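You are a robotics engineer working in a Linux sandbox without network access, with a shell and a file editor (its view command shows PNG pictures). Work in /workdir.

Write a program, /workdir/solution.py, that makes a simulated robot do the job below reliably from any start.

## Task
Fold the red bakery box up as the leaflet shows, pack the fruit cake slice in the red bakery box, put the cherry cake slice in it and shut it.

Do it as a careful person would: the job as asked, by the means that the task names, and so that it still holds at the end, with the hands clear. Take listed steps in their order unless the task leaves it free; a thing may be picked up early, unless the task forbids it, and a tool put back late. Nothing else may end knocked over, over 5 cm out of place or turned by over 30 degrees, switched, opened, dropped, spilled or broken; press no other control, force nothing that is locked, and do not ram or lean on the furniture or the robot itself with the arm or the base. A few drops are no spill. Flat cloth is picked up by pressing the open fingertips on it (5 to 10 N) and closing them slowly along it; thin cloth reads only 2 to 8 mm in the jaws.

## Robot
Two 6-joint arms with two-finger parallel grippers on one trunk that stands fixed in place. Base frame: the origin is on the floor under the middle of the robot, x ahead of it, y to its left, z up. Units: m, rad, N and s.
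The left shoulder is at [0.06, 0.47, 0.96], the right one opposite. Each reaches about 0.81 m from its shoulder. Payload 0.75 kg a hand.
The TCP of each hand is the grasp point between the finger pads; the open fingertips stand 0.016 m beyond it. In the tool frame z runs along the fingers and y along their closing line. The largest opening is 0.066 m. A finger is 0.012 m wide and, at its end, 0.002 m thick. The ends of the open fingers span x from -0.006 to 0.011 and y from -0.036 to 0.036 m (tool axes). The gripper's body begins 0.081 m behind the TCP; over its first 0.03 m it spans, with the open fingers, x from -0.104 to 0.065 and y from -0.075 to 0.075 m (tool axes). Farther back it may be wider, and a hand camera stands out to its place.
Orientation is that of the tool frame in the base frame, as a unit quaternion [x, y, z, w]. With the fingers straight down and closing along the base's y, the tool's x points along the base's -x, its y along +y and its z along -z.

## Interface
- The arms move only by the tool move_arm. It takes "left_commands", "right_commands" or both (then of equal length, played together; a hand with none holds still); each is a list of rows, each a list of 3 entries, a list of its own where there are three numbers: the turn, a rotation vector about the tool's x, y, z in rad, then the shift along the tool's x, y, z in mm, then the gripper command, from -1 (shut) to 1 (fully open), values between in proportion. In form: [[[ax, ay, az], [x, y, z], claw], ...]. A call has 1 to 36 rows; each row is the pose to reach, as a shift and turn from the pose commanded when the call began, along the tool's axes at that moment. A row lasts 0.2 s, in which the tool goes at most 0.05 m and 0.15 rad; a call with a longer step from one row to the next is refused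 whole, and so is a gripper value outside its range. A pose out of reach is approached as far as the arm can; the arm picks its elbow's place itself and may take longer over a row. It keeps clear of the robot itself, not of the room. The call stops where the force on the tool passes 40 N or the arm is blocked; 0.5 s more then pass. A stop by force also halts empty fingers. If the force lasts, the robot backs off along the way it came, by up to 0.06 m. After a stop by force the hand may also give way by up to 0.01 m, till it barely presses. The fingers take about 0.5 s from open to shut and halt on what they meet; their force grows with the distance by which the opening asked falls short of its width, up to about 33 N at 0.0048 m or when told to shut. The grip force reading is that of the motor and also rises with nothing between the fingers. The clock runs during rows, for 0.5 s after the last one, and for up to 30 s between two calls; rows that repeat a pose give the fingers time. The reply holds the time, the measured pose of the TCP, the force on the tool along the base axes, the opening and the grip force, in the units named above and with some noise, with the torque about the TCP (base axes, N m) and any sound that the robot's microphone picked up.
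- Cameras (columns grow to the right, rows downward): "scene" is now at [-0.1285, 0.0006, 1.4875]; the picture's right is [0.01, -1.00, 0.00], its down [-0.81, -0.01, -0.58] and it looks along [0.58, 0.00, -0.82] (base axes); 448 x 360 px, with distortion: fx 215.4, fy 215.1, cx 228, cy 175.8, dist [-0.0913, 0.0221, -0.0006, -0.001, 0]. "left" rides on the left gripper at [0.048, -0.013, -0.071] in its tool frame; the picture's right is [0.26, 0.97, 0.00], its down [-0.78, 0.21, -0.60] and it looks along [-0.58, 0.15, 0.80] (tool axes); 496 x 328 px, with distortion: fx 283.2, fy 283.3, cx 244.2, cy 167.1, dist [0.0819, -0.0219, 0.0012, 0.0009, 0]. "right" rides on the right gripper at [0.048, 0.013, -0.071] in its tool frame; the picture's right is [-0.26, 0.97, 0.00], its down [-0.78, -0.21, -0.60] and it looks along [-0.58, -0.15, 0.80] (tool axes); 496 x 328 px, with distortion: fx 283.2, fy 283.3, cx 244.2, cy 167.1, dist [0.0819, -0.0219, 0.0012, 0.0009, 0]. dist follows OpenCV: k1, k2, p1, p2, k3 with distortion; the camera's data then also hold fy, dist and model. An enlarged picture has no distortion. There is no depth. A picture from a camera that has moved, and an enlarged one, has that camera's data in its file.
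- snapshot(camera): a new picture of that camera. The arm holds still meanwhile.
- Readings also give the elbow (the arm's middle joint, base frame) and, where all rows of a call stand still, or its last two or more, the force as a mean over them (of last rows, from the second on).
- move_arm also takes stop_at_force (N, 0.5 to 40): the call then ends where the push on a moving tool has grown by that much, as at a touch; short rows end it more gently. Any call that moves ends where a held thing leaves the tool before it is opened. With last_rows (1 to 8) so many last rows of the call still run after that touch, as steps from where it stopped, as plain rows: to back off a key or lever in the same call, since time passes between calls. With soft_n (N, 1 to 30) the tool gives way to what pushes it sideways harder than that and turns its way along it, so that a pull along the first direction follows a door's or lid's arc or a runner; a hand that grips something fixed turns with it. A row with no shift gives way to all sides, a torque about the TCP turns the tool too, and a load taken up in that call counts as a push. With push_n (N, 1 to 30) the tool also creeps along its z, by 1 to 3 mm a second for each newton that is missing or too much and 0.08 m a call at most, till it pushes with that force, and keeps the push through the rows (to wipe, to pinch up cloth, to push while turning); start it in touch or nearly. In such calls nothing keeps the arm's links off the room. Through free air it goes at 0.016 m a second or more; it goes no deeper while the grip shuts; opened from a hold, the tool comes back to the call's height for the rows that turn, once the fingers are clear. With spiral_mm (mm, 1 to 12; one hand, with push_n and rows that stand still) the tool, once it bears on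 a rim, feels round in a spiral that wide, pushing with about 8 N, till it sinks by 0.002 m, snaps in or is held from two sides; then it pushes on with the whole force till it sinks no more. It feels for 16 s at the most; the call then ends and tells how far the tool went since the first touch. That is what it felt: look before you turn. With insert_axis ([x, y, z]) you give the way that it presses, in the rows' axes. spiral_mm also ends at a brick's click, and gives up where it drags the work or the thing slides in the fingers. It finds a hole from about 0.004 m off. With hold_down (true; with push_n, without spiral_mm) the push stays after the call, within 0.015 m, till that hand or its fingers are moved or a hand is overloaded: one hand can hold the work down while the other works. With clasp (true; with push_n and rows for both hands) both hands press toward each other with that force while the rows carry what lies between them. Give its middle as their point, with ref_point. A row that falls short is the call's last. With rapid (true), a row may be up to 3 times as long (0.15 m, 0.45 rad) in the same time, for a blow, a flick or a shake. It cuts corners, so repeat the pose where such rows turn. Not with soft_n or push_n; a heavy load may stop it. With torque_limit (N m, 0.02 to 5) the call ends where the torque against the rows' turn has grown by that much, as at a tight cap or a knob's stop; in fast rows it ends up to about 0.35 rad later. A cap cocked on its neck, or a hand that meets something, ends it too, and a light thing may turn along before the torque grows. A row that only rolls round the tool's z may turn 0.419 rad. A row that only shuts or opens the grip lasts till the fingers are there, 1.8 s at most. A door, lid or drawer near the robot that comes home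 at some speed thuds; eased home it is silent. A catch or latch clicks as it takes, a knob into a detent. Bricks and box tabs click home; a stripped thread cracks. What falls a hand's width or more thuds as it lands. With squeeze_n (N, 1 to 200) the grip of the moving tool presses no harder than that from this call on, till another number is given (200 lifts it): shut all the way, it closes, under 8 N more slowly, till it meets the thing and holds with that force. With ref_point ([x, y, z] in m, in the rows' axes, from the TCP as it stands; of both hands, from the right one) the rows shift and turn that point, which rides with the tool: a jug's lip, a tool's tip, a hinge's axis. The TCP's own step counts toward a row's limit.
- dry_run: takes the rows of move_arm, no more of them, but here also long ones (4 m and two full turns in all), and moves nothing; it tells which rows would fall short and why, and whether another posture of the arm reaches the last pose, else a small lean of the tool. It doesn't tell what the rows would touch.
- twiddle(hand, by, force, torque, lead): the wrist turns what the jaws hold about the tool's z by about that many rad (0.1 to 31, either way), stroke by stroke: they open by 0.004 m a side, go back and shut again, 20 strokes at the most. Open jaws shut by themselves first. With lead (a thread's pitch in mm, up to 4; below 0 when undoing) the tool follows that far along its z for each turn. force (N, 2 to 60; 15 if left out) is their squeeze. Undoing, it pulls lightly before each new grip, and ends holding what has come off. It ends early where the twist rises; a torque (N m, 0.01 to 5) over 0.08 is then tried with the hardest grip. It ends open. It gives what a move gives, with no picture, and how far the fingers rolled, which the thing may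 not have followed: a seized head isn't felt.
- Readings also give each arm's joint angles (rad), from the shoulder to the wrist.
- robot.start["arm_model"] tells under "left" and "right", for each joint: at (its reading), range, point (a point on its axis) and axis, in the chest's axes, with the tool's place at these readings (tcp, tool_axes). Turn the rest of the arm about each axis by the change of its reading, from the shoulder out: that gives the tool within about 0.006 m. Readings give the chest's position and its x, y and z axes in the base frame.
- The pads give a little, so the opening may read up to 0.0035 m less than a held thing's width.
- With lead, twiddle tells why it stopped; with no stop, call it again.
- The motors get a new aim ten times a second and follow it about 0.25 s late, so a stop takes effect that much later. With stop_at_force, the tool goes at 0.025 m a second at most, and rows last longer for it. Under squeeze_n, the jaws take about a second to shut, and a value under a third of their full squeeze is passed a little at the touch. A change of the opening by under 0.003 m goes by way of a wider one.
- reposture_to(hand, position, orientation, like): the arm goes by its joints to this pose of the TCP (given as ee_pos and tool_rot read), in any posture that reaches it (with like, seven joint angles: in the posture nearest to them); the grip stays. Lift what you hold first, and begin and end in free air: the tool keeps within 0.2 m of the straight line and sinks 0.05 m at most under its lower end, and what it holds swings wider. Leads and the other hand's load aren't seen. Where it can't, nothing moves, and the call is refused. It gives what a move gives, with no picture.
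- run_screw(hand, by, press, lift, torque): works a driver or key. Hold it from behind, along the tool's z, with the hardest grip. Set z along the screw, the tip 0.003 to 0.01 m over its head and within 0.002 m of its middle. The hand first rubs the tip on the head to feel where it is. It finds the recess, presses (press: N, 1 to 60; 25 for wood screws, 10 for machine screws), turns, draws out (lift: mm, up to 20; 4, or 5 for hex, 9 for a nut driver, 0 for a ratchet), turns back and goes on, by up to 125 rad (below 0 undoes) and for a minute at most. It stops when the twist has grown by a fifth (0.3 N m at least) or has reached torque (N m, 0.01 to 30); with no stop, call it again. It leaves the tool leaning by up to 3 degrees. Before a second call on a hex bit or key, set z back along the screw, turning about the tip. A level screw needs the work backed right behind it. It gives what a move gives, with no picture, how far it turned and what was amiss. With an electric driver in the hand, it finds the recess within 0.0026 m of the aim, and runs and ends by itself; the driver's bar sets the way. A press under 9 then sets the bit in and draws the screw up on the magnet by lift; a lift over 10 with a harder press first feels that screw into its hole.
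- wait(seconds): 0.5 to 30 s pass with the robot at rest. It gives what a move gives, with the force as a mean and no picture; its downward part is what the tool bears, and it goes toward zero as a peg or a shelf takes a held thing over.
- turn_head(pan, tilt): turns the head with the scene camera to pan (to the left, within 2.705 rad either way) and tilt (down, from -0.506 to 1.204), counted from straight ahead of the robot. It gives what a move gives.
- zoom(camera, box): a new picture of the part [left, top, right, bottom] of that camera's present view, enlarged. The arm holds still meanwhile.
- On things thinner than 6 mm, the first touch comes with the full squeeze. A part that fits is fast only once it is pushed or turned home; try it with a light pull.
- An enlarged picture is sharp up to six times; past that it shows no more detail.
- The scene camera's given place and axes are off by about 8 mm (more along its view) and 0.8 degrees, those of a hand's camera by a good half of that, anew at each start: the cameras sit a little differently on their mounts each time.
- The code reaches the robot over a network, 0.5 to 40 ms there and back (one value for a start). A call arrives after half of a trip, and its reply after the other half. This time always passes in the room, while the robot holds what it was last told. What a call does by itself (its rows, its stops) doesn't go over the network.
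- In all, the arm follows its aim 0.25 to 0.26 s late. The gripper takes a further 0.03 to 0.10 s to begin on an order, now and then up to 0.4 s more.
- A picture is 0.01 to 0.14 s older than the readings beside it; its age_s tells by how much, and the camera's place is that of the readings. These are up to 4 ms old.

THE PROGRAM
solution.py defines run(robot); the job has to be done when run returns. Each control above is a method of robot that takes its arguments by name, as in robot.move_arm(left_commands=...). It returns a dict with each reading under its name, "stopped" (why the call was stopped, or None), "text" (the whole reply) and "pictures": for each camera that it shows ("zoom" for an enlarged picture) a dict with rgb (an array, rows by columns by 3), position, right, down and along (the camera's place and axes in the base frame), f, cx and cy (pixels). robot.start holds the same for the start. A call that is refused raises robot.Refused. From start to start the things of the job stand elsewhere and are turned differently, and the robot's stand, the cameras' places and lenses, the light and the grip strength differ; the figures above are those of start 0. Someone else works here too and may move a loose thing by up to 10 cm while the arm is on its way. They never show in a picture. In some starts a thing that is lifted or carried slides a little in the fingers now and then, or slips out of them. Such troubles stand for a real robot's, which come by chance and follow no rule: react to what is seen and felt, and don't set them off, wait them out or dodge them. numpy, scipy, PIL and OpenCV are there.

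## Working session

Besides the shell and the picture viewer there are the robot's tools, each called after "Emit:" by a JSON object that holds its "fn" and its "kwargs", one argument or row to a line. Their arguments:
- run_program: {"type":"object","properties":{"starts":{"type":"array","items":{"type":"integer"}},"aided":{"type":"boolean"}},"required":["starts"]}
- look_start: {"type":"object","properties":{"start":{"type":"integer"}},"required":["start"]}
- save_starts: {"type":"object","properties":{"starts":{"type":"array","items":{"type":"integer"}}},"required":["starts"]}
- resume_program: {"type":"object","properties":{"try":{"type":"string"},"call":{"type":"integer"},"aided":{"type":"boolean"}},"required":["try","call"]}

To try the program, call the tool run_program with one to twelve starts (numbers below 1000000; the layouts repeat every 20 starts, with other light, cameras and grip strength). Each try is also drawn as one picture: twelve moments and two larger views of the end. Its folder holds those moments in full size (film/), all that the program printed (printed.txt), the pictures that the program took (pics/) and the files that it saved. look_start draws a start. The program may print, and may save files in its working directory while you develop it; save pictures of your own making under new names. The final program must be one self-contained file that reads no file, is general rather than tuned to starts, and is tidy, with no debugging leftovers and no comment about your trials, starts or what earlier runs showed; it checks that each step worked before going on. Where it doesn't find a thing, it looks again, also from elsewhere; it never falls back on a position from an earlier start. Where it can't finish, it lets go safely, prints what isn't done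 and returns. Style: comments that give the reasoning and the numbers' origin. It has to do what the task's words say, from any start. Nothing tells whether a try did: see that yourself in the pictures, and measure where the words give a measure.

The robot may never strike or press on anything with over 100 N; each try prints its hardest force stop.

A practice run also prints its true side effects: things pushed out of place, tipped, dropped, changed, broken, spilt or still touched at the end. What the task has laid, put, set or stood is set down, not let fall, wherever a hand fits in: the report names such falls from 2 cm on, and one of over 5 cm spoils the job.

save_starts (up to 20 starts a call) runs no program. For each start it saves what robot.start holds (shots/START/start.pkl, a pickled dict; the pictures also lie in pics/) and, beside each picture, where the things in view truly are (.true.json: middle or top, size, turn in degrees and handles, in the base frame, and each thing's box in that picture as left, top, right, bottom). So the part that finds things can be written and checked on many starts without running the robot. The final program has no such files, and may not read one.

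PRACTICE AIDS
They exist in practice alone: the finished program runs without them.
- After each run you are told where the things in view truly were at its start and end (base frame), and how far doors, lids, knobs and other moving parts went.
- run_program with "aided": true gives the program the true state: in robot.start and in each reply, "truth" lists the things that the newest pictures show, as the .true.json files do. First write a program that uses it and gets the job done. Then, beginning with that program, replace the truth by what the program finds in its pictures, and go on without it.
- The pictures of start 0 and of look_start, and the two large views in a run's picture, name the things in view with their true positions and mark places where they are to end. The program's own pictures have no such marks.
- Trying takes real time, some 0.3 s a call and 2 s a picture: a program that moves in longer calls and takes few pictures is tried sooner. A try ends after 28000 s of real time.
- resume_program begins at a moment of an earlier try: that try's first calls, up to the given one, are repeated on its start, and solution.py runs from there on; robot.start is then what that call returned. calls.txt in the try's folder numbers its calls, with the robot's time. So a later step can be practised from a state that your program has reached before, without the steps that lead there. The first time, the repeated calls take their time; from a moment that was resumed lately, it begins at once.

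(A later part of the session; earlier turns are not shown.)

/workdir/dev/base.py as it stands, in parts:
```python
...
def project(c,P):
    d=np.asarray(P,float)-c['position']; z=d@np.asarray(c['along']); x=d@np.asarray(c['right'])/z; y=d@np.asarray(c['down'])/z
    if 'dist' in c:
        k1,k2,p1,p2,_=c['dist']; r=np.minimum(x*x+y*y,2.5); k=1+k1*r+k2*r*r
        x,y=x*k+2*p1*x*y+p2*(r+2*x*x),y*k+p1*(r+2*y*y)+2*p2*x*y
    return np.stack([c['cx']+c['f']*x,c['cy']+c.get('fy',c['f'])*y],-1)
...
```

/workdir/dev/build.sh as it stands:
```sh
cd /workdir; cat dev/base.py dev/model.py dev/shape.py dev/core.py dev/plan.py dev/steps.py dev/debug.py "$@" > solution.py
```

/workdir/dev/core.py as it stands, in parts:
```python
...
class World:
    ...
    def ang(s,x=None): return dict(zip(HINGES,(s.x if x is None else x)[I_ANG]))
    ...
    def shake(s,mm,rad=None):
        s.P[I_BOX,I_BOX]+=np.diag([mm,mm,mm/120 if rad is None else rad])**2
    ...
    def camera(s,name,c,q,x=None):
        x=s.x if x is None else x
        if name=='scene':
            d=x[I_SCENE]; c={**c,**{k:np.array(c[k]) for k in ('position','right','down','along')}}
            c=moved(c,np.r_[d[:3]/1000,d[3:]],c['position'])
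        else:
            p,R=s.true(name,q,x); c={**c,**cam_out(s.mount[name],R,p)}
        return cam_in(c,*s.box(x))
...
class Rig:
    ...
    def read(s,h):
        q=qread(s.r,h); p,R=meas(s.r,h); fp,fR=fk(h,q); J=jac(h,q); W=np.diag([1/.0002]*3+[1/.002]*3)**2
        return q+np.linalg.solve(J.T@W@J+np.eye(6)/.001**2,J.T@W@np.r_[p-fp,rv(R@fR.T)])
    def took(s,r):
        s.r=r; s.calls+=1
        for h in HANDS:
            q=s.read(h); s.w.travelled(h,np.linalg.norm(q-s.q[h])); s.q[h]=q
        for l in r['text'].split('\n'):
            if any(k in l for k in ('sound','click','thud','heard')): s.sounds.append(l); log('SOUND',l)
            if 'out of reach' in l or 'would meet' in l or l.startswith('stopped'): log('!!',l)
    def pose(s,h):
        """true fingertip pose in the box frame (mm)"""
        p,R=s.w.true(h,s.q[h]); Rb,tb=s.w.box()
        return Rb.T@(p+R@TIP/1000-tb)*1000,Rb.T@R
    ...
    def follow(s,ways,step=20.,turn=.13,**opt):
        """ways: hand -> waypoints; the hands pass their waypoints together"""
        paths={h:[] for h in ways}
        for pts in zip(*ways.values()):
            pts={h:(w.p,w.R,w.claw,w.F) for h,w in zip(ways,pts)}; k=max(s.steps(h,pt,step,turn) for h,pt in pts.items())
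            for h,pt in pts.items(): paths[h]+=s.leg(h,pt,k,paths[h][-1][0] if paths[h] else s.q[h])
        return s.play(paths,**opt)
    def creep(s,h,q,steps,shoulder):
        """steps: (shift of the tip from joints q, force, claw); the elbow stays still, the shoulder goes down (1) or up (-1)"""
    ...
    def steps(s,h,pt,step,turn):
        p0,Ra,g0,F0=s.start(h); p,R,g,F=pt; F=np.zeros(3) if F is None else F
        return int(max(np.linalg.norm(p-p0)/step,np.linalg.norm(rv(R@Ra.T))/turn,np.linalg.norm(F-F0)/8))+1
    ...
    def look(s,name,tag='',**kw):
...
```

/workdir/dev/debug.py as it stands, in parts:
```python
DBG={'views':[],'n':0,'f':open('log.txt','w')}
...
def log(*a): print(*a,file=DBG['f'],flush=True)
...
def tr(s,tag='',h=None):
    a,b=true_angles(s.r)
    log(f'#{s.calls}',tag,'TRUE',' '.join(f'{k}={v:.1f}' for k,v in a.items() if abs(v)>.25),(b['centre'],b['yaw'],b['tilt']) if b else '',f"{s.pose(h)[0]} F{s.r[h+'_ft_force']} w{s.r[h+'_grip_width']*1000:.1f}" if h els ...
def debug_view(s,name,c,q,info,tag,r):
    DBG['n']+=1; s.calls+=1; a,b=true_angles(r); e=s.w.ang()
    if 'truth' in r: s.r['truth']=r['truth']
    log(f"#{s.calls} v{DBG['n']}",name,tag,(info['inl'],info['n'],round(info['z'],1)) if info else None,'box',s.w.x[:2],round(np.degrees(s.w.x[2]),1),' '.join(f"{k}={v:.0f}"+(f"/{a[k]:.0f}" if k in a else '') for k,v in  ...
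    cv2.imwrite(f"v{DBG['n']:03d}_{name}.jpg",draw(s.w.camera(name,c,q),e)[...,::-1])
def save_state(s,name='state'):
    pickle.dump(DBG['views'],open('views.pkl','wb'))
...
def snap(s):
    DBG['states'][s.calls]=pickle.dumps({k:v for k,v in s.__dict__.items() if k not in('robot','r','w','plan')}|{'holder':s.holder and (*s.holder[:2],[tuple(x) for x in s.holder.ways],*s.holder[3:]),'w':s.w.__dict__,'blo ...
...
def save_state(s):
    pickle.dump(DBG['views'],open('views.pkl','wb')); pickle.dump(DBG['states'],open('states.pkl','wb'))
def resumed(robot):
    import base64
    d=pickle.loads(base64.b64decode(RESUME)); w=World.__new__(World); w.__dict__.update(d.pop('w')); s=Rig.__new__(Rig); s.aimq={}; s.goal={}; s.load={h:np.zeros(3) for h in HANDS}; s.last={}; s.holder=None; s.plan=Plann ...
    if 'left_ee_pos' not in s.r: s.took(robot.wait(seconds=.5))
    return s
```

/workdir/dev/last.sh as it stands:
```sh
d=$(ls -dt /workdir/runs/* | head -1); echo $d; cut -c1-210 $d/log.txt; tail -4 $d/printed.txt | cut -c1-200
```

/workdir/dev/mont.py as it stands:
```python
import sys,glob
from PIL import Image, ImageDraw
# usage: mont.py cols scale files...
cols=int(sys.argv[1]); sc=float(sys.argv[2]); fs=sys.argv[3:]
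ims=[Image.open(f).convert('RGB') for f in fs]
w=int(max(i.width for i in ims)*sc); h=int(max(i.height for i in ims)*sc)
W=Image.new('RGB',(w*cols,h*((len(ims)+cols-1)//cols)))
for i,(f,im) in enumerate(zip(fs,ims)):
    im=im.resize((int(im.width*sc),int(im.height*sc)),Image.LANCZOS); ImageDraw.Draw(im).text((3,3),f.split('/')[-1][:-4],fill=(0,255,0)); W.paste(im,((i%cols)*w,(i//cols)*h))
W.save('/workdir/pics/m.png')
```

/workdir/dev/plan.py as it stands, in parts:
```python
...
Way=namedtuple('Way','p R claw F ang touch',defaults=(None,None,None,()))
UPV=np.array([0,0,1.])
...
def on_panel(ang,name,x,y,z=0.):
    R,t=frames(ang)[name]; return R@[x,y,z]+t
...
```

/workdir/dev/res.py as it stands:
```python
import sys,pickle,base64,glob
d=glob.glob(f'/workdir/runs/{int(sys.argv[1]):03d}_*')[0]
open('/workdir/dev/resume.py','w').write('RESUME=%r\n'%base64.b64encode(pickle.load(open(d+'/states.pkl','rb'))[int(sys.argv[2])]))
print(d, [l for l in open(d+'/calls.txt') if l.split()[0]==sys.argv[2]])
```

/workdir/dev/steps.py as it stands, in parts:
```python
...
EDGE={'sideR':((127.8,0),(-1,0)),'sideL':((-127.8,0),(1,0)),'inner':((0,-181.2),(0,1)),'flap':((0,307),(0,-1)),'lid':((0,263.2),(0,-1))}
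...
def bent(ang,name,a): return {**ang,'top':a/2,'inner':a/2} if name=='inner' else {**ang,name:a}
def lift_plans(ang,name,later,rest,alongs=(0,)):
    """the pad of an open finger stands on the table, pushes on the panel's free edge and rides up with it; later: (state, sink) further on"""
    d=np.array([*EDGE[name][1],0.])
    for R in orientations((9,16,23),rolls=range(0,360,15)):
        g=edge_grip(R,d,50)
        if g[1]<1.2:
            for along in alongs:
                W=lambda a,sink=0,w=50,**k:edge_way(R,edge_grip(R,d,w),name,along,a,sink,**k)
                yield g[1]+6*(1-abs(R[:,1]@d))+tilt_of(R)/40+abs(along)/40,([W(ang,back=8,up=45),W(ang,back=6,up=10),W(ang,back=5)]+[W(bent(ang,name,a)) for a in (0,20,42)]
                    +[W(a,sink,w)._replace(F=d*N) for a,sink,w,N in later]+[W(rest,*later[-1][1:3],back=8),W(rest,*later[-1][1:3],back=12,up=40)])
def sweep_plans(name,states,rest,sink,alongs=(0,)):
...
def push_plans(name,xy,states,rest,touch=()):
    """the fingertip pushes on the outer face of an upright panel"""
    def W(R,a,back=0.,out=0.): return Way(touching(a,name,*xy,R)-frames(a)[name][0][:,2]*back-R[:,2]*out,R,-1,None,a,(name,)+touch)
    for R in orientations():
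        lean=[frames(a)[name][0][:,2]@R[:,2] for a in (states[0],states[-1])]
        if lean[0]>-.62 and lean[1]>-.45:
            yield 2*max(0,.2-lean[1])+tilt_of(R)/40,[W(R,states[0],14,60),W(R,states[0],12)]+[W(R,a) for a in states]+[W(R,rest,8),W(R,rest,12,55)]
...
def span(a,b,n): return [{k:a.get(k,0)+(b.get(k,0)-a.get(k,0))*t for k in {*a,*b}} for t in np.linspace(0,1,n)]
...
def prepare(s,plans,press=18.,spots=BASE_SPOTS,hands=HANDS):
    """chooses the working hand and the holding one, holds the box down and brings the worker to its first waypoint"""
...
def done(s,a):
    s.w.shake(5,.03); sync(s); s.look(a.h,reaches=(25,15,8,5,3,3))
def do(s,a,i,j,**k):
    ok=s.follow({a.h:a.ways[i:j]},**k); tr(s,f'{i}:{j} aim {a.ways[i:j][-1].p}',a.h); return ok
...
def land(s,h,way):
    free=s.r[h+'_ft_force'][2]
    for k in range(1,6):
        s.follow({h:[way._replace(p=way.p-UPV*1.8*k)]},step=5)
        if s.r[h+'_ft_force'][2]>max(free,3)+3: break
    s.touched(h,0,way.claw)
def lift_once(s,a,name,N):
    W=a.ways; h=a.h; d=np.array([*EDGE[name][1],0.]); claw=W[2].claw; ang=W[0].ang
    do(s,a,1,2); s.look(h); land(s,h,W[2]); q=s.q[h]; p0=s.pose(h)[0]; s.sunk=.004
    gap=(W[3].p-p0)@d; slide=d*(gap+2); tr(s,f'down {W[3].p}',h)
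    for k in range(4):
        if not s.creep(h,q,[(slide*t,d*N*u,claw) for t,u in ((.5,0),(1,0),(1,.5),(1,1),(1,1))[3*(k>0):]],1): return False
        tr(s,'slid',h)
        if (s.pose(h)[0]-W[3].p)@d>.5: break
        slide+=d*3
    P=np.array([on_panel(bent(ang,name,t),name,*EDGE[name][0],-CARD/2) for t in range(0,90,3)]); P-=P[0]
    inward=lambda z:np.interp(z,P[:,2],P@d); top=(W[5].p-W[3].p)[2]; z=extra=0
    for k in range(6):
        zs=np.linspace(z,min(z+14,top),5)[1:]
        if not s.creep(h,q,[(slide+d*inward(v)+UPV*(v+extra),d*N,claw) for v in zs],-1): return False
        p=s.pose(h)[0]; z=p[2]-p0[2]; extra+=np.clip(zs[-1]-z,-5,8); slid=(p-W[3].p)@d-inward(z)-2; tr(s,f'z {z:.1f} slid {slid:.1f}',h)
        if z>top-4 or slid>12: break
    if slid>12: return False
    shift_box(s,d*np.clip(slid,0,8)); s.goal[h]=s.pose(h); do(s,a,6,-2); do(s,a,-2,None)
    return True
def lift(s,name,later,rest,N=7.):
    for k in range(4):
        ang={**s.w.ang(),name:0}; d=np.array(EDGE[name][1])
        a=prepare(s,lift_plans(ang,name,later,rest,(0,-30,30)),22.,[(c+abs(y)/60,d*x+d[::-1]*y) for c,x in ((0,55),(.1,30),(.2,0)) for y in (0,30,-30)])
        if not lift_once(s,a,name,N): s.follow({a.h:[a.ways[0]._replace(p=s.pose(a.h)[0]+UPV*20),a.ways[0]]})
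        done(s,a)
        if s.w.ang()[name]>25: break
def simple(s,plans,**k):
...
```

```bash
cd /workdir; sh dev/last.sh | sed 's/wing[LR]=0.3 //g'
```

```text
/workdir/runs/036_start0
pair cost 2.8 gap 26 [('right', 2.2, 40, (60, 23, -30)), ('left', 0.6, 70, (180, 12, -150))] 44 60
#19 v1 right  (124, 127, 1.5) box [378.8 141.3] 36.1  ([0.38, 0.14, 0.742], 36.0, 0)
#21 held 22 TRUE ([0.38, 0.14, 0.741], 36.0, 0) [55.5  5.   4.4] F[-0.7, 1.4, 28.3] w0.0
felt left 0.3 sd 2.3
#22 v2 right  (124, 127, 0.5) box [379.5 141. ] 36.0  ([0.38, 0.14, 0.741], 36.0, 0)
#23 1:2 aim [-109.5  -26.2   16.9] TRUE ([0.38, 0.14, 0.741], 36.0, 0) [-111.5  -25.5   15.6] F[1.1, 3.5, 4.8] w50.1
#24 v3 right  (121, 123, 0.3) box [379.5 141. ] 36.0  ([0.38, 0.14, 0.741], 36.0, 0)
felt right 1.2 sd 1.0
#25 down [-103.5  -26.2    6.9] TRUE ([0.38, 0.14, 0.741], 36.0, 0) [-108.3  -24.5    7.5] F[-7.9, -15.5, 9.0] w50.6
#26 slid TRUE ([0.38, 0.14, 0.741], 36.0, 0) [-102.2  -25.2    8.2] F[-8.9, -9.2, 10.9] w51.4
#27 z 7.8 slid 0.1 TRUE sideL=8.2 ([0.381, 0.139, 0.741], 36.0, 0) [-101.   -26.6   15.4] F[-1.1, 7.6, -11.2] w51.0
#28 z 29.8 slid 2.8 TRUE sideR=0.6 ([0.381, 0.139, 0.741], 36.0, 0) [-90.2 -33.2  37.3] F[0.0, 0.7, -8.2] w49.7
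#29 z 39.5 slid 3.1 TRUE sideR=0.6 ([0.381, 0.139, 0.741], 36.0, 0) [-81.6 -33.9  47. ] F[2.0, 6.3, -6.9] w49.7
#30 6:-2 aim [-46.7 -25.8  40.9] TRUE sideR=0.6 ([0.381, 0.139, 0.741], 36.0, 0) [-44.5 -28.8  41.9] F[-13.9, -20.8, 2.8] w29.9
#31 -2:None aim [-76.8 -25.8  85.3] TRUE sideR=0.6 ([0.381, 0.139, 0.741], 36.0, 0) [-78.7 -25.6  84.1] F[1.6, 1.5, -6.4] w29.9
#32 v4 right  (64, 64, 0.7) box [381.6 140.1] 36.6  ([0.381, 0.139, 0.741], 36.0, 0)
pair cost 2.8 gap 31 [('right', 2.2, 22, (60, 23, -45)), ('left', 0.6, 76, (150, 12, 180))] 48 60
#35 v5 right  (118, 118, 0.9) box [381.4 139.9] 36.4  ([0.383, 0.139, 0.741], 36.0, 0)
#37 held 22 TRUE sideR=0.6 ([0.383, 0.139, 0.741], 36.0, 0) [56.   3.   4.5] F[2.2, 0.6, 25.4] w0.0
felt left 0.4 sd 1.6
#38 v6 right  (115, 115, 0.4) box [381.8 139.9] 36.4  ([0.383, 0.139, 0.741], 36.0, 0)
#39 1:2 aim [-111.8    9.8   18.8] TRUE sideR=0.6 ([0.383, 0.139, 0.741], 36.0, 0) [-113.2   11.2   19.4] F[-0.7, -0.5, 4.6] w49.7
#40 v7 right  (105, 106, 0.3) box [381.8 140. ] 36.4  ([0.383, 0.139, 0.741], 36.0, 0)
felt right 0.7 sd 1.1
#41 down [-105.8    9.8    8.8] TRUE sideR=0.6 ([0.383, 0.139, 0.741], 36.0, 0) [-111.3   11.5    9.1] F[-8.4, -15.8, 8.9] w49.6
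#42 slid TRUE sideR=0.6 ([0.383, 0.139, 0.741], 36.0, 0) [-104.6   11.7    9.9] F[-12.5, -15.9, 11.8] w50.6
#43 z 8.7 slid -1.0 TRUE sideR=0.6 sideL=4.4 ([0.383, 0.139, 0.741], 36.0, 0) [-104.3   10.9   17.8] F[4.7, 15.0, -10.3] w50.6
#44 z 32.4 slid 2.6 TRUE sideR=0.6 ([0.383, 0.139, 0.741], 36.0, 0) [-90.8   1.1  41.5] F[1.5, 4.2, -7.6] w49.6
#45 6:-2 aim [-48.6   7.7  41.8] TRUE sideR=0.6 ([0.383, 0.138, 0.741], 36.0, 0) [-46.9   3.8  42.8] F[-13.1, -24.4, 2.3] w29.5
#46 -2:None aim [-78.7   7.7  86.2] TRUE sideR=0.6 ([0.383, 0.138, 0.741], 36.0, 0) [-79.6   8.3  85.6] F[3.8, 7.3, -6.2] w29.5
#47 v8 right  (130, 130, 0.7) box [383.  139.5] 36.6  ([0.383, 0.138, 0.741], 36.0, 0)
pair cost 2.8 gap 31 [('right', 2.2, 23, (60, 23, -45)), ('left', 0.6, 76, (150, 12, 180))] 49 60
#50 v9 right  (118, 119, 0.8) box [382.7 139.4] 36.5  ([0.384, 0.138, 0.741], 36.0, 0)
#52 held 22 TRUE sideR=0.6 ([0.384, 0.138, 0.741], 36.0, 0) [56.1  3.8  4. ] F[7.1, -3.6, 25.9] w0.0
felt left -0.1 sd 1.4
#53 v10 right  (121, 122, 0.3) box [383.1 139.6] 36.4  ([0.384, 0.138, 0.741], 36.0, 0)
#54 1:2 aim [-111.8    9.8   18.8] TRUE sideR=0.6 ([0.384, 0.138, 0.741], 36.0, 0) [-113.    10.    19.9] F[-6.0, -16.0, 4.9] w49.7
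#55 v11 right  (108, 108, 0.3) box [383.  139.6] 36.4  ([0.384, 0.138, 0.741], 36.0, 0)
felt right 0.7 sd 1.1
#57 down [-105.8    9.8    8.8] TRUE sideR=0.6 ([0.384, 0.138, 0.741], 36.0, 0) [-110.3   11.5    9.2] F[-2.2, -7.9, 9.5] w50.3
#58 slid TRUE sideR=0.6 ([0.384, 0.138, 0.741], 36.0, 0) [-105.    12.1    9.9] F[-10.7, -10.0, 9.8] w51.0
#59 z 7.9 slid -1.1 TRUE sideR=0.6 sideL=8.3 ([0.384, 0.138, 0.741], 36.0, 0) [-104.5   11.6   17.1] F[0.9, 13.0, -11.0] w51.0
#60 z 31.0 slid 3.6 TRUE sideR=0.6 ([0.384, 0.138, 0.741], 36.0, 0) [-90.9   1.1  40.3] F[3.4, 6.8, -6.8] w49.5
#61 6:-2 aim [-48.6   7.7  41.8] TRUE sideR=0.6 ([0.384, 0.138, 0.741], 36.0, 0) [-45.9   5.4  43.1] F[-12.9, -22.6, 2.4] w29.5
#62 -2:None aim [-78.7   7.7  86.2] TRUE sideR=0.6 ([0.384, 0.138, 0.741], 36.0, 0) [-79.6   7.4  85.5] F[3.0, 4.3, -6.7] w29.5
#63 v12 right  (131, 131, 0.9) box [384.2 138.9] 36.8  ([0.384, 0.138, 0.741], 36.0, 0)
pair cost 2.8 gap 31 [('right', 2.2, 23, (60, 23, -45)), ('left', 0.6, 76, (150, 12, 180))] 48 60
#66 v13 right  (121, 122, 0.7) box [383.9 139. ] 36.6  ([0.385, 0.138, 0.741], 36.0, 0)
#68 held 22 TRUE sideR=0.6 ([0.385, 0.138, 0.741], 36.0, 0) [55.5  4.5  4.2] F[5.2, -2.3, 25.6] w0.0
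felt left 0.1 sd 1.4
#69 v14 right  (121, 121, 0.6) box [384.3 138.6] 36.6  ([0.385, 0.138, 0.741], 36.0, 0)
#70 1:2 aim [-111.8    9.8   18.8] TRUE sideR=0.6 ([0.385, 0.138, 0.741], 36.0, 0) [-114.5   11.1   17.4] F[-6.0, -13.6, 5.7] w49.6
#71 v15 right  (99, 100, 0.4) box [384.2 138.8] 36.6  ([0.385, 0.138, 0.741], 36.0, 0)
felt right 0.7 sd 1.1
#74 down [-105.8    9.8    8.8] TRUE sideR=0.6 ([0.385, 0.138, 0.741], 36.0, 0) [-110.9   12.9    9.1] F[-8.0, -16.5, 10.5] w50.1
#75 slid TRUE sideR=0.6 ([0.385, 0.138, 0.741], 36.0, 0) [-105.    13.8    9.7] F[-9.1, -8.3, 8.2] w50.6
#76 z 15.0 slid 5.7 TRUE sideR=0.6 sideL=0.3 ([0.385, 0.137, 0.741], 37.0, 0) [-96.2   3.7  24.2] F[0.8, 2.1, -7.4] w49.7
#77 z 31.4 slid 8.6 TRUE sideR=0.6 sideL=0.3 ([0.385, 0.137, 0.741], 37.0, 0) [-85.6   2.1  40.6] F[-1.2, 0.3, -7.4] w49.7
#78 6:-2 aim [-48.6   7.7  41.8] TRUE sideR=0.6 sideL=0.3 ([0.385, 0.137, 0.741], 37.0, 0) [-45.8   4.9  42. ] F[-12.7, -23.2, 2.2] w30.0
#79 -2:None aim [-78.7   7.7  86.2] TRUE sideR=0.6 sideL=0.3 ([0.385, 0.137, 0.741], 37.0, 0) [-80.7   8.6  85.3] F[0.9, -0.3, -7.8] w30.0
#80 v16 right  (134, 134, 1.6) box [385.7 138.4] 37.0  ([0.385, 0.137, 0.741], 37.0, 0)
pair cost 2.2 gap 25 [('left', 1.3, 52, (-120, 16, -45)), ('right', 0.8, 54, (30, 24, -30))] 25 60
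#83 v17 left  (66, 66, 0.9) box [385.4 137.7] 36.7  ([0.386, 0.137, 0.741], 36.0, 0)
#85 held 22 TRUE sideR=0.6 sideL=0.3 ([0.386, 0.138, 0.741], 36.0, 0) [-60.1  -0.8   4.8] F[-9.4, -20.9, 20.2] w0.0
felt right -0.2 sd 1.8
#86 v18 left  (66, 66, 0.8) box [385.9 140. ] 36.6  ([0.386, 0.139, 0.741], 36.0, 0)
#87 1:2 aim [111.4 -10.6  16.2] TRUE sideR=0.6 sideL=0.3 ([0.387, 0.139, 0.741], 36.0, 0) [109.2  -8.1  12.6] F[0.6, -0.3, 4.4] w49.8
#88 v19 left  (48, 49, 0.3) box [385.9 140. ] 36.6  ([0.387, 0.139, 0.741], 36.0, 0)
felt left 0.8 sd 1.2
#89 down [105.4 -10.6   6.2] TRUE sideR=0.6 sideL=0.3 ([0.387, 0.139, 0.741], 36.0, 0) [110.   -8.7   6.5] F[0.2, 1.9, 16.0] w49.6
#90 slid TRUE sideR=0.6 sideL=0.3 ([0.387, 0.139, 0.741], 36.0, 0) [106.9  -8.9   7.1] F[3.6, 11.5, 9.0] w51.1
#91 slid TRUE sideR=0.5 sideL=0.3 ([0.387, 0.139, 0.741], 36.0, 0) [104.1  -9.2   7.3] F[-0.8, 14.9, 7.2] w51.4
#92 z 15.2 slid -1.1 TRUE sideR=14.3 sideL=0.7 ([0.387, 0.139, 0.742], 36.0, 1) [102.6  -8.9  21.7] F[13.7, 6.1, -8.7] w51.7
#93 z 28.6 slid 20.0 TRUE sideR=7.8 sideL=1.0 ([0.387, 0.139, 0.741], 36.0, 0) [ 75.7 -13.3  35.2] F[8.5, -4.7, -6.3] w50.1
#95 v20 left  (54, 54, 0.2) box [386.  140.1] 36.5 sideR=8/8 ([0.387, 0.139, 0.741], 36.0, 0)
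pair cost 1.5 gap 25 [('left', 1.3, 52, (-120, 16, -45)), ('right', 0.1, 16, (30, 24, -30))] 14 1
#97 v21 left  (55, 55, 0.8) box [386.  140.2] 36.5 sideR=8/8 ([0.387, 0.139, 0.741], 36.0, 0)
#98 1:2 aim [111.4 -10.6  16.2] TRUE sideR=7.8 sideL=1.0 ([0.387, 0.14, 0.741], 36.0, 0) [110.7  -8.7  14.2] F[4.0, -1.7, 3.9] w50.1
#99 v22 left  (46, 46, 0.5) box [385.9 140.3] 36.5 sideR=7/8 ([0.387, 0.14, 0.741], 36.0, 0)
felt left 0.3 sd 1.1
#100 down [105.4 -10.6   6.2] TRUE sideR=7.8 sideL=1.0 ([0.387, 0.14, 0.741], 36.0, 0) [110.6  -9.1   6.4] F[2.3, 2.0, 15.0] w49.7
#101 slid TRUE sideR=7.8 sideL=1.0 ([0.387, 0.14, 0.741], 36.0, 0) [107.7  -9.2   7. ] F[4.0, 10.1, 8.6] w51.5
#102 slid TRUE sideR=7.8 sideL=1.0 ([0.387, 0.14, 0.741], 36.0, 0) [104.5  -9.5   7.2] F[9.2, 7.7, 8.3] w51.4
#103 z 15.7 slid 2.2 TRUE sideR=24.7 sideL=1.0 ([0.387, 0.14, 0.741], 36.0, 0) [99.2 -9.6 22.1] F[17.4, 2.8, -7.4] w51.5
#104 z 29.4 slid 4.4 TRUE sideR=43.0 sideL=1.0 ([0.387, 0.14, 0.741], 36.0, 0) [90.7 -9.  35.7] F[15.8, 0.0, -4.9] w51.0
#105 z 34.8 slid 7.4 TRUE sideR=53.4 sideL=1.0 ([0.387, 0.14, 0.741], 36.0, 0) [ 83.8 -10.2  41.1] F[13.6, -0.1, -4.6] w51.0
#106 6:-2 aim [48.3 -8.2 40.2] TRUE sideR=125.7 sideL=1.0 ([0.387, 0.14, 0.741], 36.0, 0) [48.3 -8.5 41.3] F[15.4, -6.5, -4.7] w30.2
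#107 -2:None aim [78.4 -8.2 84.6] TRUE sideR=62.1 sideL=1.0 ([0.387, 0.14, 0.741], 36.0, 0) [77.6 -8.3 82.8] F[-1.6, -0.3, -8.7] w30.1
#108 v23 left  (125, 126, 1.9) box [386.5 140.5] 36.6 sideR=62/62 ([0.387, 0.14, 0.741], 36.0, 0)
215.1435990333557 133.8
```

```bash
cd /workdir; ls runs/036_start0/film | tail -5; python3 dev/mont.py 2 0.7 runs/036_start0/v023_left.jpg $(ls runs/036_start0/film/* | tail -3)
```

```text
07_95s.png
08_107s.png
09_119s.png
10_126s.png
11_134s.png
```

View /workdir/pics/m.png

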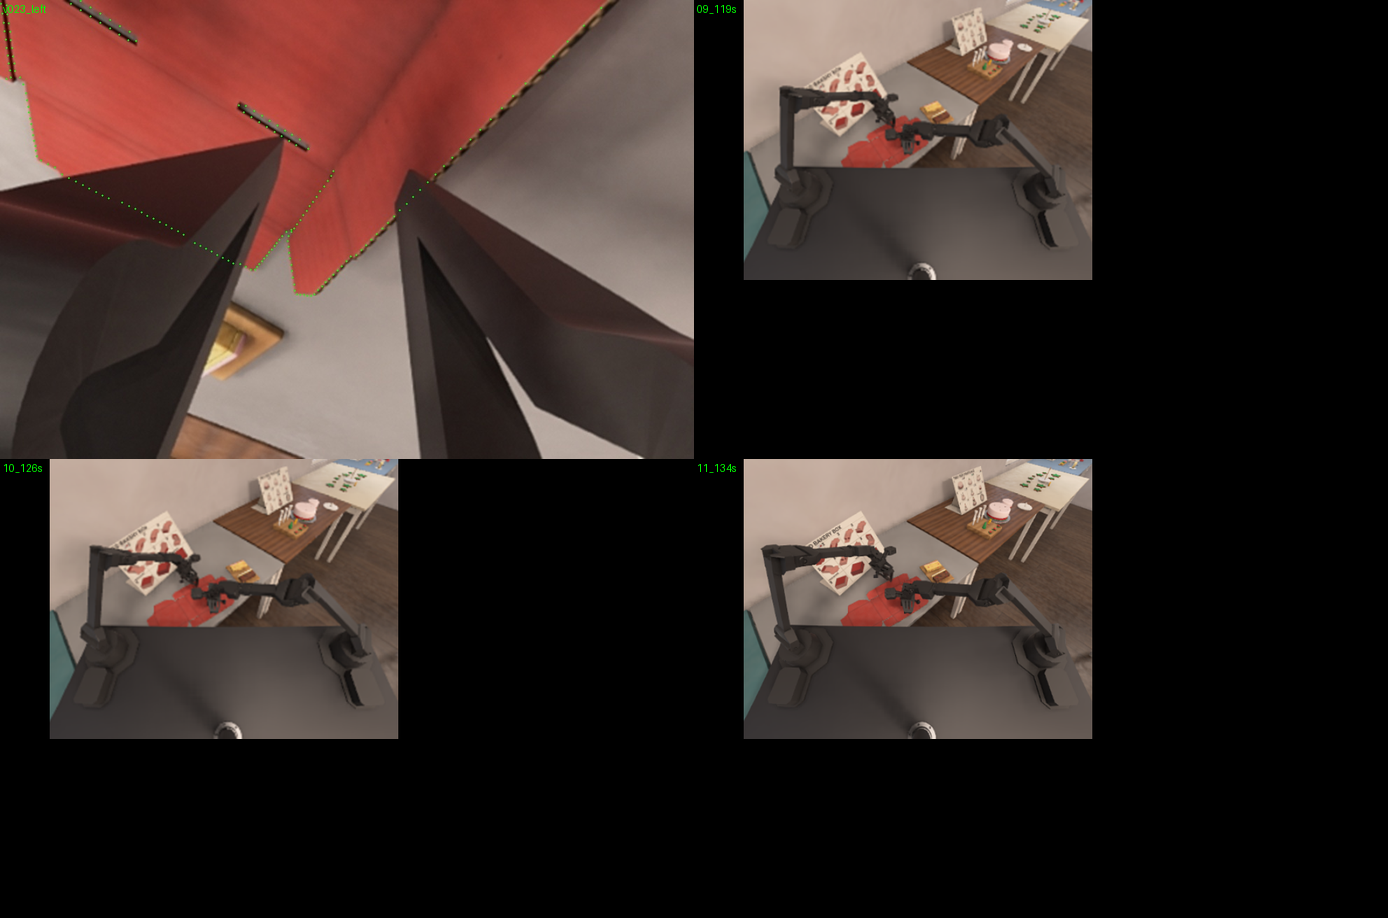

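```bash
cd /workdir; cat > dev/e2.py <<'E'
def run(robot):
    s=resumed(robot)
    p,R=s.pose('left')
    for d in ((0,0,0),(8,0,1),(16,0,2),(24,0,2),(30,0,2),(30,0,12),(30,0,40)):
        s.follow({'left':[Way(p+d,R,s.claw['left'])]}); tr(s,str(d),'left')
E
python3 dev/res.py 36 106 | cut -c1-200; sh dev/build.sh dev/setup.py dev/resume.py dev/e2.py
```

```text
/workdir/runs/036_start0 ['106 132.2 s move_arm\n']
```

Emit:
{"fn": "resume_program", "kwargs": {
  "try": "036_start0",
  "call": 106,
  "aided": true
}}

```text
start 0: the program ran to its end; ended at 136 s after 7 calls; force stops 0; side effects: sb box is still touched; picture: runs/037_start0/film.png
truly, at the start (base frame, m): red bakery box middle [0.351, 0.151, 0.741], turned 32.0 degrees; fruit cake slice middle [0.536, -0.107, 0.76], turned -56.0 degrees; red bakery box inside top [0.35, 0.153, 0.743], turned 32.0 degrees; cherry cake slice middle [0.613, -0.061, 0.76], turned -63.0 degrees; red bakery box back wall middle [0.298, 0.236, 0.741], turned to -0.0 degrees (shut 90.0, open 0.0); red bakery box left side middle [0.264, 0.097, 0.741], turned to -0.0 degrees (shut 90.0, open 0.0); red bakery box left back ear middle [0.212, 0.182, 0.741], turned to 0.0 degrees (shut 90.0, open 0.0); red bakery box front wall middle [0.404, 0.067, 0.741], turned to -0.0 degrees (shut 90.0, open 0.0); red bakery box right side middle [0.438, 0.205, 0.741], turned to -0.0 degrees (shut 90.0, open 0.0); red bakery box right back ear middle [0.385, 0.29, 0.741], turned to 0.0 degrees (shut 90.0, open 0.0); red bakery box left front ear middle [0.317, 0.013, 0.741], turned to -0.0 degrees (shut 90.0, open 0.0); red bakery box wall top middle [0.419, 0.042, 0.741], turned to -0.0 degrees (shut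 90.0, open 0.0); red bakery box lid middle [0.248, 0.316, 0.741], turned to 0.0 degrees (shut 90.0, open 0.0); red bakery box right front ear middle [0.49, 0.12, 0.741], turned to -0.0 degrees (shut 90.0, open 0.0); red bakery box inner wall middle [0.434, 0.018, 0.741], turned to 0.0 degrees (shut 90.0, open 0.0); red bakery box right lid wing middle [0.324, 0.367, 0.741], turned to 0.0 degrees (shut 90.0, open 0.0)
truly, at the end (base frame, m): red bakery box middle [0.387, 0.14, 0.741], turned 37.0 degrees; fruit cake slice middle [0.536, -0.107, 0.76], turned -56.0 degrees; red bakery box inside top [0.386, 0.141, 0.743], turned 37.0 degrees; cherry cake slice middle [0.613, -0.061, 0.76], turned -63.0 degrees; red bakery box left side middle [0.305, 0.079, 0.742], turned to 1.3 degrees (shut 90.0, open 0.0); red bakery box right side middle [0.458, 0.192, 0.765], turned to 64.0 degrees (shut 90.0, open 0.0); red bakery box left front ear middle [0.365, -0.001, 0.742], turned to 0.0 degrees (shut 90.0, open 0.0); red bakery box left back ear middle [0.246, 0.159, 0.742], turned to 0.1 degrees (shut 90.0, open 0.0); red bakery box right front ear middle [0.517, 0.112, 0.764], turned to 0.0 degrees (shut 90.0, open 0.0); red bakery box front wall middle [0.447, 0.06, 0.742], turned to 0.1 degrees (shut 90.0, open 0.0); red bakery box back wall middle [0.328, 0.22, 0.741], turned to 0.1 degrees (shut 90.0, open 0.0); red bakery box right back ear middle [0.399, 0.272, 0.764], turned to 0.1 degrees (shut 90.0, open 0.0); red bakery box inner wall middle [0.481, 0.014, 0.742], turned to -0.0 degrees (shut 90.0, open 0.0); red bakery box left lid wing middle [0.197, 0.244, 0.742], turned to 0.3 degrees (shut 90.0, open 0.0); red bakery box lid middle [0.272, 0.296, 0.742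], turned to -0.1 degrees (shut 90.0, open 0.0); red bakery box right lid wing middle [0.343, 0.353, 0.742], turned to 0.3 degrees (shut 90.0, open 0.0)
truly, parts that move: red bakery box back wall turns from 90 (shut) to 0 (open) degrees: -0 at the start, -0 to 0.2 on the way, 0.1 at the end; red bakery box left side turns from 90 (shut) to 0 (open) degrees: -0 at the start, -0 to 8.7 on the way, 1.3 at the end; red bakery box left back ear turns from 90 (shut) to 0 (open) degrees: 0 at the start, 0 to 0.1 on the way, 0.1 at the end; red bakery box front wall turns from 90 (shut) to 0 (open) degrees: -0 at the start, -0 to 0.1 on the way, 0.1 at the end; red bakery box right side turns from 90 (shut) to 0 (open) degrees: -0 at the start, -0 to 125.5 on the way, 64 at the end; red bakery box right back ear turns from 90 (shut) to 0 (open) degrees: 0 at the start, 0 to 0.1 on the way, 0.1 at the end; red bakery box left front ear turns from 90 (shut) to 0 (open) degrees: -0 at the start, -0 to -0 on the way, 0 at the end; red bakery box wall top turns from 90 (shut) to 0 (open) degrees: -0 at the start, -0 to -0 on the way, -0 at the end
```

```bash
cd /workdir; sh dev/last.sh | sed 's/wing[LR]=0.3 //g'; sed -n '1,3p;85,110p' runs/036_start0/calls.txt | cut -c1-100 | tail -12
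```

```text
/workdir/runs/037_start0
#107 (0, 0, 0) TRUE sideR=122.3 sideL=1.3 ([0.387, 0.14, 0.741], 36.0, 0) [50.6 -8.1 42.7] F[14.2, -7.8, -3.9] w30.0
#108 (8, 0, 1) TRUE sideR=113.8 sideL=1.3 ([0.387, 0.14, 0.741], 36.0, 0) [58.1 -8.  41.7] F[-10.1, 6.8, 4.4] w29.9
#109 (16, 0, 2) TRUE sideR=102.2 sideL=1.3 ([0.387, 0.14, 0.741], 36.0, 0) [66.1 -8.2 42. ] F[-10.7, 7.5, 3.8] w29.9
#110 (24, 0, 2) TRUE sideR=91.1 sideL=1.3 ([0.387, 0.14, 0.741], 36.0, 0) [72.8 -7.4 41.4] F[-12.0, 7.7, 3.3] w29.9
#111 (30, 0, 2) TRUE sideR=82.7 sideL=1.3 ([0.387, 0.14, 0.741], 37.0, 0) [78.3 -7.  40.7] F[-12.8, 6.4, 3.2] w29.9
#112 (30, 0, 12) TRUE sideR=82.0 sideL=1.3 ([0.387, 0.14, 0.741], 37.0, 0) [80.4 -7.5 51.1] F[-0.9, 1.4, -10.2] w30.1
#113 (30, 0, 40) TRUE sideR=64.0 sideL=1.3 ([0.387, 0.14, 0.741], 37.0, 0) [79.8 -7.9 79.8] F[-1.9, 1.2, -6.9] w29.9
97 122.0 s snapshot
98 123.0 s move_arm
99 123.1 s snapshot
100 124.3 s move_arm
101 125.8 s move_arm
102 126.8 s move_arm
103 128.1 s move_arm
104 129.5 s move_arm
105 130.8 s move_arm
106 132.2 s move_arm
107 133.8 s move_arm
108 133.8 s snapshot
```

```bash
cd /workdir; cat > dev/e2.py <<'E'
def debug_view(s,*a): s.calls+=1; snap(s)
def run(robot):
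    s=resumed(robot); n='sideR'; s.w.shake(3); s.look('left')
    try:
        for top,dwell in ((110,10),(110,30),(110,0),(145,0),(145,10),(172,0),(172,10)):
            a=s.w.ang(); st=span(a,{**a,n:top},7)
            o=prepare(s,push_plans(n,(116,0),st,{**a,n:a[n]-3}),22.,[(0,(-55,0))],['left'])
            do(s,o,1,-2)
            if dwell: s.took(robot.wait(seconds=dwell)); tr(s,f'held {dwell}','left')
            s.follow({'left':o.ways[2:-2][::-1]+o.ways[-2:]}); tr(s,'free'); s.took(robot.wait(seconds=3)); tr(s,'3 s later'); done(s,o)
    except Exception: import traceback; log(traceback.format_exc()[-900:])
    finally: save_state(s)
E
python3 dev/res.py 36 108 | cut -c1-200; sh dev/build.sh dev/setup.py dev/resume.py dev/e2.py
```

```text
/workdir/runs/036_start0 ['108 133.8 s snapshot\n']
```

Emit:
{"fn": "resume_program", "kwargs": {
  "try": "036_start0",
  "call": 108,
  "aided": true
}}

```text
start 0: the program ran to its end; ended at 272 s after 47 calls; force stops 0; side effects: sb box is still touched; picture: runs/038_start0/film.png
truly, at the start (base frame, m): red bakery box middle [0.351, 0.151, 0.741], turned 32.0 degrees; fruit cake slice middle [0.536, -0.107, 0.76], turned -56.0 degrees; red bakery box inside top [0.35, 0.153, 0.743], turned 32.0 degrees; cherry cake slice middle [0.613, -0.061, 0.76], turned -63.0 degrees; red bakery box back wall middle [0.298, 0.236, 0.741], turned to -0.0 degrees (shut 90.0, open 0.0); red bakery box left side middle [0.264, 0.097, 0.741], turned to -0.0 degrees (shut 90.0, open 0.0); red bakery box left back ear middle [0.212, 0.182, 0.741], turned to 0.0 degrees (shut 90.0, open 0.0); red bakery box front wall middle [0.404, 0.067, 0.741], turned to -0.0 degrees (shut 90.0, open 0.0);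 red bakery box right side middle [0.438, 0.205, 0.741], turned to -0.0 degrees (shut 90.0, open 0.0); red bakery box right back ear middle [0.385, 0.29, 0.741], turned to 0.0 degrees (shut 90.0, open 0.0); red bakery box left front ear middle [0.317, 0.013, 0.741], turned to -0.0 degrees (shut 90.0, open 0.0); red bakery box wall top middle [0.419, 0.042, 0.741], turned to -0.0 degrees (shut 90.0, open 0.0); red bakery box lid middle [0.248, 0.316, 0.741], turned to 0.0 degrees (shut 90.0, open 0.0); red bakery box right front ear middle [0.49, 0.12, 0.741], turned to -0.0 degrees (shut 90.0, open 0.0); red bakery box inner wall middle [0.434, 0.018, 0.741], turned to 0.0 degrees (shut 90.0, open 0.0); red bakery box right lid wing middle [0.324, 0.367, 0.741], turned to 0.0 degrees (shut 90.0, open 0.0)
truly, at the end (base frame, m): red bakery box middle [0.387, 0.141, 0.741], turned 37.0 degrees; fruit cake slice middle [0.536, -0.107, 0.76], turned -56.0 degrees; red bakery box inside top [0.386, 0.143, 0.743], turned 37.0 degrees; cherry cake slice middle [0.613, -0.061, 0.76], turned -63.0 degrees; red bakery box left side middle [0.305, 0.081, 0.742], turned to 1.1 degrees (shut 90.0, open 0.0); red bakery box right side middle [0.447, 0.186, 0.767], turned to 95.4 degrees (shut 90.0, open 0.0); red bakery box left front ear middle [0.365, 0.0, 0.742], turned to 0.0 degrees (shut 90.0, open 0.0); red bakery box left back ear middle [0.246, 0.16, 0.742], turned to 0.1 degrees (shut 90.0, open 0.0); red bakery box right back ear middle [0.408, 0.271, 0.769], turned to -42.7 degrees (shut 90.0, open 0.0); red bakery box front wall middle [0.447, 0.061, 0.742], turned to 0.1 degrees (shut 90.0, open 0.0); red bakery box back wall middle [0.328, 0.222, 0.741], turned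 to 0.1 degrees (shut 90.0, open 0.0); red bakery box right front ear middle [0.518, 0.123, 0.769], turned to -42.7 degrees (shut 90.0, open 0.0); red bakery box inner wall middle [0.481, 0.015, 0.742], turned to -0.0 degrees (shut 90.0, open 0.0); red bakery box left lid wing middle [0.196, 0.246, 0.742], turned to 0.3 degrees (shut 90.0, open 0.0); red bakery box lid middle [0.272, 0.298, 0.742], turned to -0.1 degrees (shut 90.0, open 0.0); red bakery box right lid wing middle [0.343, 0.354, 0.742], turned to 0.2 degrees (shut 90.0, open 0.0)
truly, parts that move: red bakery box back wall turns from 90 (shut) to 0 (open) degrees: -0 at the start, -0 to 0.1 on the way, 0.1 at the end; red bakery box left side turns from 90 (shut) to 0 (open) degrees: -0 at the start, -0 to 1.3 on the way, 1.1 at the end; red bakery box left back ear turns from 90 (shut) to 0 (open) degrees: 0 at the start, 0 to 0.1 on the way, 0.1 at the end; red bakery box front wall turns from 90 (shut) to 0 (open) degrees: -0 at the start, -0 to 0.1 on the way, 0.1 at the end; red bakery box right side turns from 90 (shut) to 0 (open) degrees: -0 at the start, -0 to 160.1 on the way, 95.4 at the end; red bakery box right back ear turns from 90 (shut) to 0 (open) degrees: 0 at the start, -76 to 0.1 on the way, -42.7 at the end; red bakery box left front ear turns from 90 (shut) to 0 (open) degrees: -0 at the start, -0 to -0 on the way, 0 at the end; red bakery box wall top turns from 90 (shut) to 0 (open) degrees: -0 at the start, -0 to -0 on the way, -0 at the end
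```

```bash
cd /workdir; sh dev/last.sh | sed 's/wing[LR]=0.3 //g; s/sideL=1.. //' | grep -v pair
```

```text
/workdir/runs/038_start0
#112 1:-2 aim [68.1  0.  40.5] TRUE sideR=105.7 ([0.387, 0.14, 0.741], 37.0, 0) [72.   1.9 38. ] F[16.6, -6.5, -6.7] w0.1
#113 held 10 TRUE sideR=106.0 ([0.387, 0.14, 0.741], 37.0, 0) [71.2  2.1 39.6] F[10.6, -3.4, 0.0] w0.1
#114 free TRUE sideR=61.9 ([0.387, 0.14, 0.741], 37.0, 0) 
#115 3 s later TRUE sideR=61.9 ([0.387, 0.141, 0.741], 37.0, 0) 
#119 1:-2 aim [68.1  0.  40.5] TRUE sideR=105.5 ([0.387, 0.141, 0.741], 37.0, 0) [71.9  1.8 38.7] F[16.0, -6.1, -5.6] w0.1
#120 held 30 TRUE sideR=106.0 ([0.387, 0.141, 0.741], 37.0, 0) [70.3  1.1 43.3] F[7.8, -2.2, -3.9] w0.1
#121 free TRUE sideR=61.9 ([0.387, 0.141, 0.741], 37.0, 0) 
#122 3 s later TRUE sideR=61.9 ([0.387, 0.141, 0.741], 37.0, 0) 
#126 1:-2 aim [68.1  0.  40.5] TRUE sideR=105.4 ([0.387, 0.141, 0.741], 37.0, 0) [72.4  1.3 37.9] F[17.0, -6.5, -6.1] w0.1
#127 free TRUE sideR=61.9 ([0.387, 0.141, 0.741], 37.0, 0) 
#128 3 s later TRUE sideR=61.9 ([0.387, 0.141, 0.741], 37.0, 0) 
#132 1:-2 aim [45.8  0.  26.5] TRUE sideR=136.4 fearR=-2.3 bearR=-2.3 ([0.387, 0.141, 0.741], 37.0, 0) [53.   0.3 28.3] F[7.9, 1.8, 10.4] w0.1
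#133 free TRUE sideR=69.2 fearR=-0.9 bearR=-0.9 ([0.387, 0.141, 0.741], 37.0, 0) 
#134 3 s later TRUE sideR=69.2 fearR=-0.9 bearR=-0.9 ([0.387, 0.141, 0.741], 37.0, 0) 
#138 1:-2 aim [45.8  0.  26.5] TRUE sideR=137.2 fearR=-4.3 bearR=-4.3 ([0.387, 0.141, 0.741], 37.0, 0) [51.6 -0.1 28.8] F[5.8, 2.5, 9.7] w0.1
#139 held 10 TRUE sideR=139.7 fearR=-10.5 bearR=-10.5 ([0.387, 0.141, 0.741], 37.0, 0) [50.7  0.4 27.6] F[3.7, 1.5, 7.1] w0.1
#140 free TRUE sideR=82.8 fearR=-0.5 bearR=-0.5 ([0.387, 0.142, 0.741], 37.0, 0) 
#141 3 s later TRUE sideR=82.8 fearR=-0.5 bearR=-0.5 ([0.387, 0.142, 0.741], 37.0, 0) 
#145 1:-2 aim [37.7  0.   9.1] TRUE sideR=143.8 fearR=-17.0 bearR=-17.0 ([0.387, 0.142, 0.741], 37.0, 0) [50.1 -1.9 23.6] F[1.7, 11.3, 25.7] w0.1
#146 free TRUE sideR=84.2 fearR=-9.6 bearR=-9.5 ([0.387, 0.142, 0.741], 37.0, 0) 
#147 3 s later TRUE sideR=84.2 fearR=-9.6 bearR=-9.5 ([0.387, 0.142, 0.741], 37.0, 0) 
#151 1:-2 aim [37.7  0.   9.1] TRUE sideR=146.9 fearR=-26.3 bearR=-26.3 ([0.387, 0.142, 0.741], 37.0, 0) [48.2 -1.4 22.6] F[1.6, 9.1, 24.6] w0.1
#152 held 10 TRUE sideR=160.1 fearR=-76.0 bearR=-76.0 ([0.387, 0.141, 0.741], 37.0, 0) [44.  -1.2 15.4] F[2.2, 5.1, 17.2] w0.1
#153 free TRUE sideR=95.4 fearR=-42.7 bearR=-42.7 ([0.387, 0.141, 0.741], 37.0, 0) 
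#154 3 s later TRUE sideR=95.4 fearR=-42.7 bearR=-42.7 ([0.387, 0.141, 0.741], 37.0, 0) 
```

```bash
cd /workdir; python3 - <<'E'
s=open('dev/steps.py').read()
i=s.index('def lift_once'); j=s.index('def lift(s')
s=s[:i]+'''def lift_once(s,a,name,N,dwell):
    W=a.ways; h=a.h; d=np.array([*EDGE[name][1],0.]); claw=W[2].claw; ang=W[0].ang
    do(s,a,1,2); s.look(h); give=lambda:s.r[h+'_grip_width']*1000-w0; w0=s.r[h+'_grip_width']*1000; land(s,h,W[2]); q=s.q[h]; p0=s.pose(h)[0]; s.sunk=.004
    gap=(W[3].p-p0)@d; slide=d*(gap+5); tr(s,f'down {W[3].p}',h)
    for k in range(4):
        if not s.creep(h,q,[(slide*t,d*N*u,claw) for t,u in ((.4,0),(.8,0),(1,.5),(1,1),(1,1))[3*(k>0):]],1): return False
        tr(s,'slid',h)
        if (s.pose(h)[0]-W[3].p)@d>.5: break
        slide+=d*3
    P=np.array([on_panel(bent(ang,name,t),name,*EDGE[name][0],-CARD/2) for t in range(0,90,3)]); P-=P[0]
    inward=lambda z:np.interp(z,P[:,2],P@d); top=(W[5].p-W[3].p)[2]; z=extra=slid=0
    for k in range(9):
        more=d*np.clip((1.5-give())*5,-3,3)*(k>0); zs=np.linspace(z,min(z+9,top),4)[1:]; slide=slide+more
        if not s.creep(h,q,[(slide+d*inward(v)+UPV*(v+extra),d*N,claw) for v in zs],-1): return False
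        p=s.pose(h)[0]; z=p[2]-p0[2]; extra+=np.clip(zs[-1]-z,-5,5); last,slid=slid,(p-W[3].p)@d-inward(z)-2; tr(s,f'z {z:.1f} slid {slid:.1f} give {give():.1f}',h)
        lost=give()<.4 or slid-last>10
        if z>top-4 or lost: break
    if lost: return False
    s.goal[h]=s.pose(h); k=len(W)-5; do(s,a,6,k); s.took(s.robot.wait(seconds=dwell)); tr(s,'dwelt',h); do(s,a,k,None)
    return True
'''+s[j:]
s=s.replace("def lift(s,name,later,rest,N=7.):","def lift(s,name,later,N=6.,dwell=6):").replace("lift_plans(ang,name,later,rest,(0,-30,30))","lift_plans(ang,name,later,(0,-30,30))").replace("lift_once(s,a,name,N):","lift_once(s,a,name,N,dwell):")
s=s.replace("def lift_plans(ang,name,later,rest,alongs=(0,)):","def lift_plans(ang,name,later,alongs=(0,)):").replace("[W(rest,*later[-1][1:3],back=8),W(rest,*later[-1][1:3],back=12,up=40)]","[W(*later[-1][:3],back=8),W(*later[-1][:3],back=12,up=40)]")
s=s.replace("if s.w.ang()[name]>25: break","if s.w.ang()[name]>40: break")
s=s.replace("ang={**s.w.ang(),name:0}; d=","ang={**s.w.ang(),name:0}; d=")
open('dev/steps.py','w').write(s)
s=open('dev/debug.py').read()
s=s.replace("if abs(v)>.25)","if abs(v)>1.4)").replace("""    log(f"#{s.calls} v{DBG['n']}\"""","""    if DBG.get('loud'): log(f"#{s.calls} v{DBG['n']}\"""")
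s+='''def shot(s,tag,at=(0,0,20),k=45):
    u,v=project(s.w.camera('scene',s.scene,None),at); r=s.robot.zoom(camera='scene',box=[int(u-k),int(v-k*.8),int(u+k),int(v+k*.8)]); s.calls+=1; snap(s)
    cv2.imwrite(f's_{tag}.jpg',r['pictures']['zoom']['rgb'][...,::-1])
'''
open('dev/debug.py','w').write(s)
E
cat > dev/e1.py <<'E'
def side(s,n):
    a=s.w.ang(); st=lambda v:{**a,n:v}
    lift(s,n,[(st(58),6,48,6),(st(75),12,42,3),(st(95),14,36,2),(st(120),12,30,2),(st(146),8,30,2),(st(120),12,30,0),(st(95),14,36,0),(st(72),12,40,0)])
def ear(s,n,xy,top=150):
    a=s.w.ang(); st=span(a,{**a,n:top},7)
    o=prepare(s,push_plans(n,xy,st,{**a,n:70}))
    do(s,o,1,2); do(s,o,2,-2); s.took(s.robot.wait(seconds=5)); tr(s,'dwelt',o.h); s.follow({o.h:o.ways[5:-3][::-1]+o.ways[-2:]}); done(s,o); tr(s,n)
def run(robot):
    s=resumed(robot); t0=time.time()
    try:
        for n in ('sideL','sideR'):
            side(s,n)
            if s.w.ang()[n]<60: return
        for n,x in (('fearL',-108),('fearR',108)): ear(s,n,(x,-112),135)
        shot(s,'ears')
    except Exception: import traceback; log(traceback.format_exc()[-900:])
    finally: save_state(s); log(time.time()-t0,s.r['time_s'])
E
python3 dev/res.py 30 16 | cut -c1-200; sh dev/build.sh dev/setup.py dev/resume.py dev/e1.py
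```

```text
/workdir/runs/030_start0 ['16 22.7 s snapshot\n']
```

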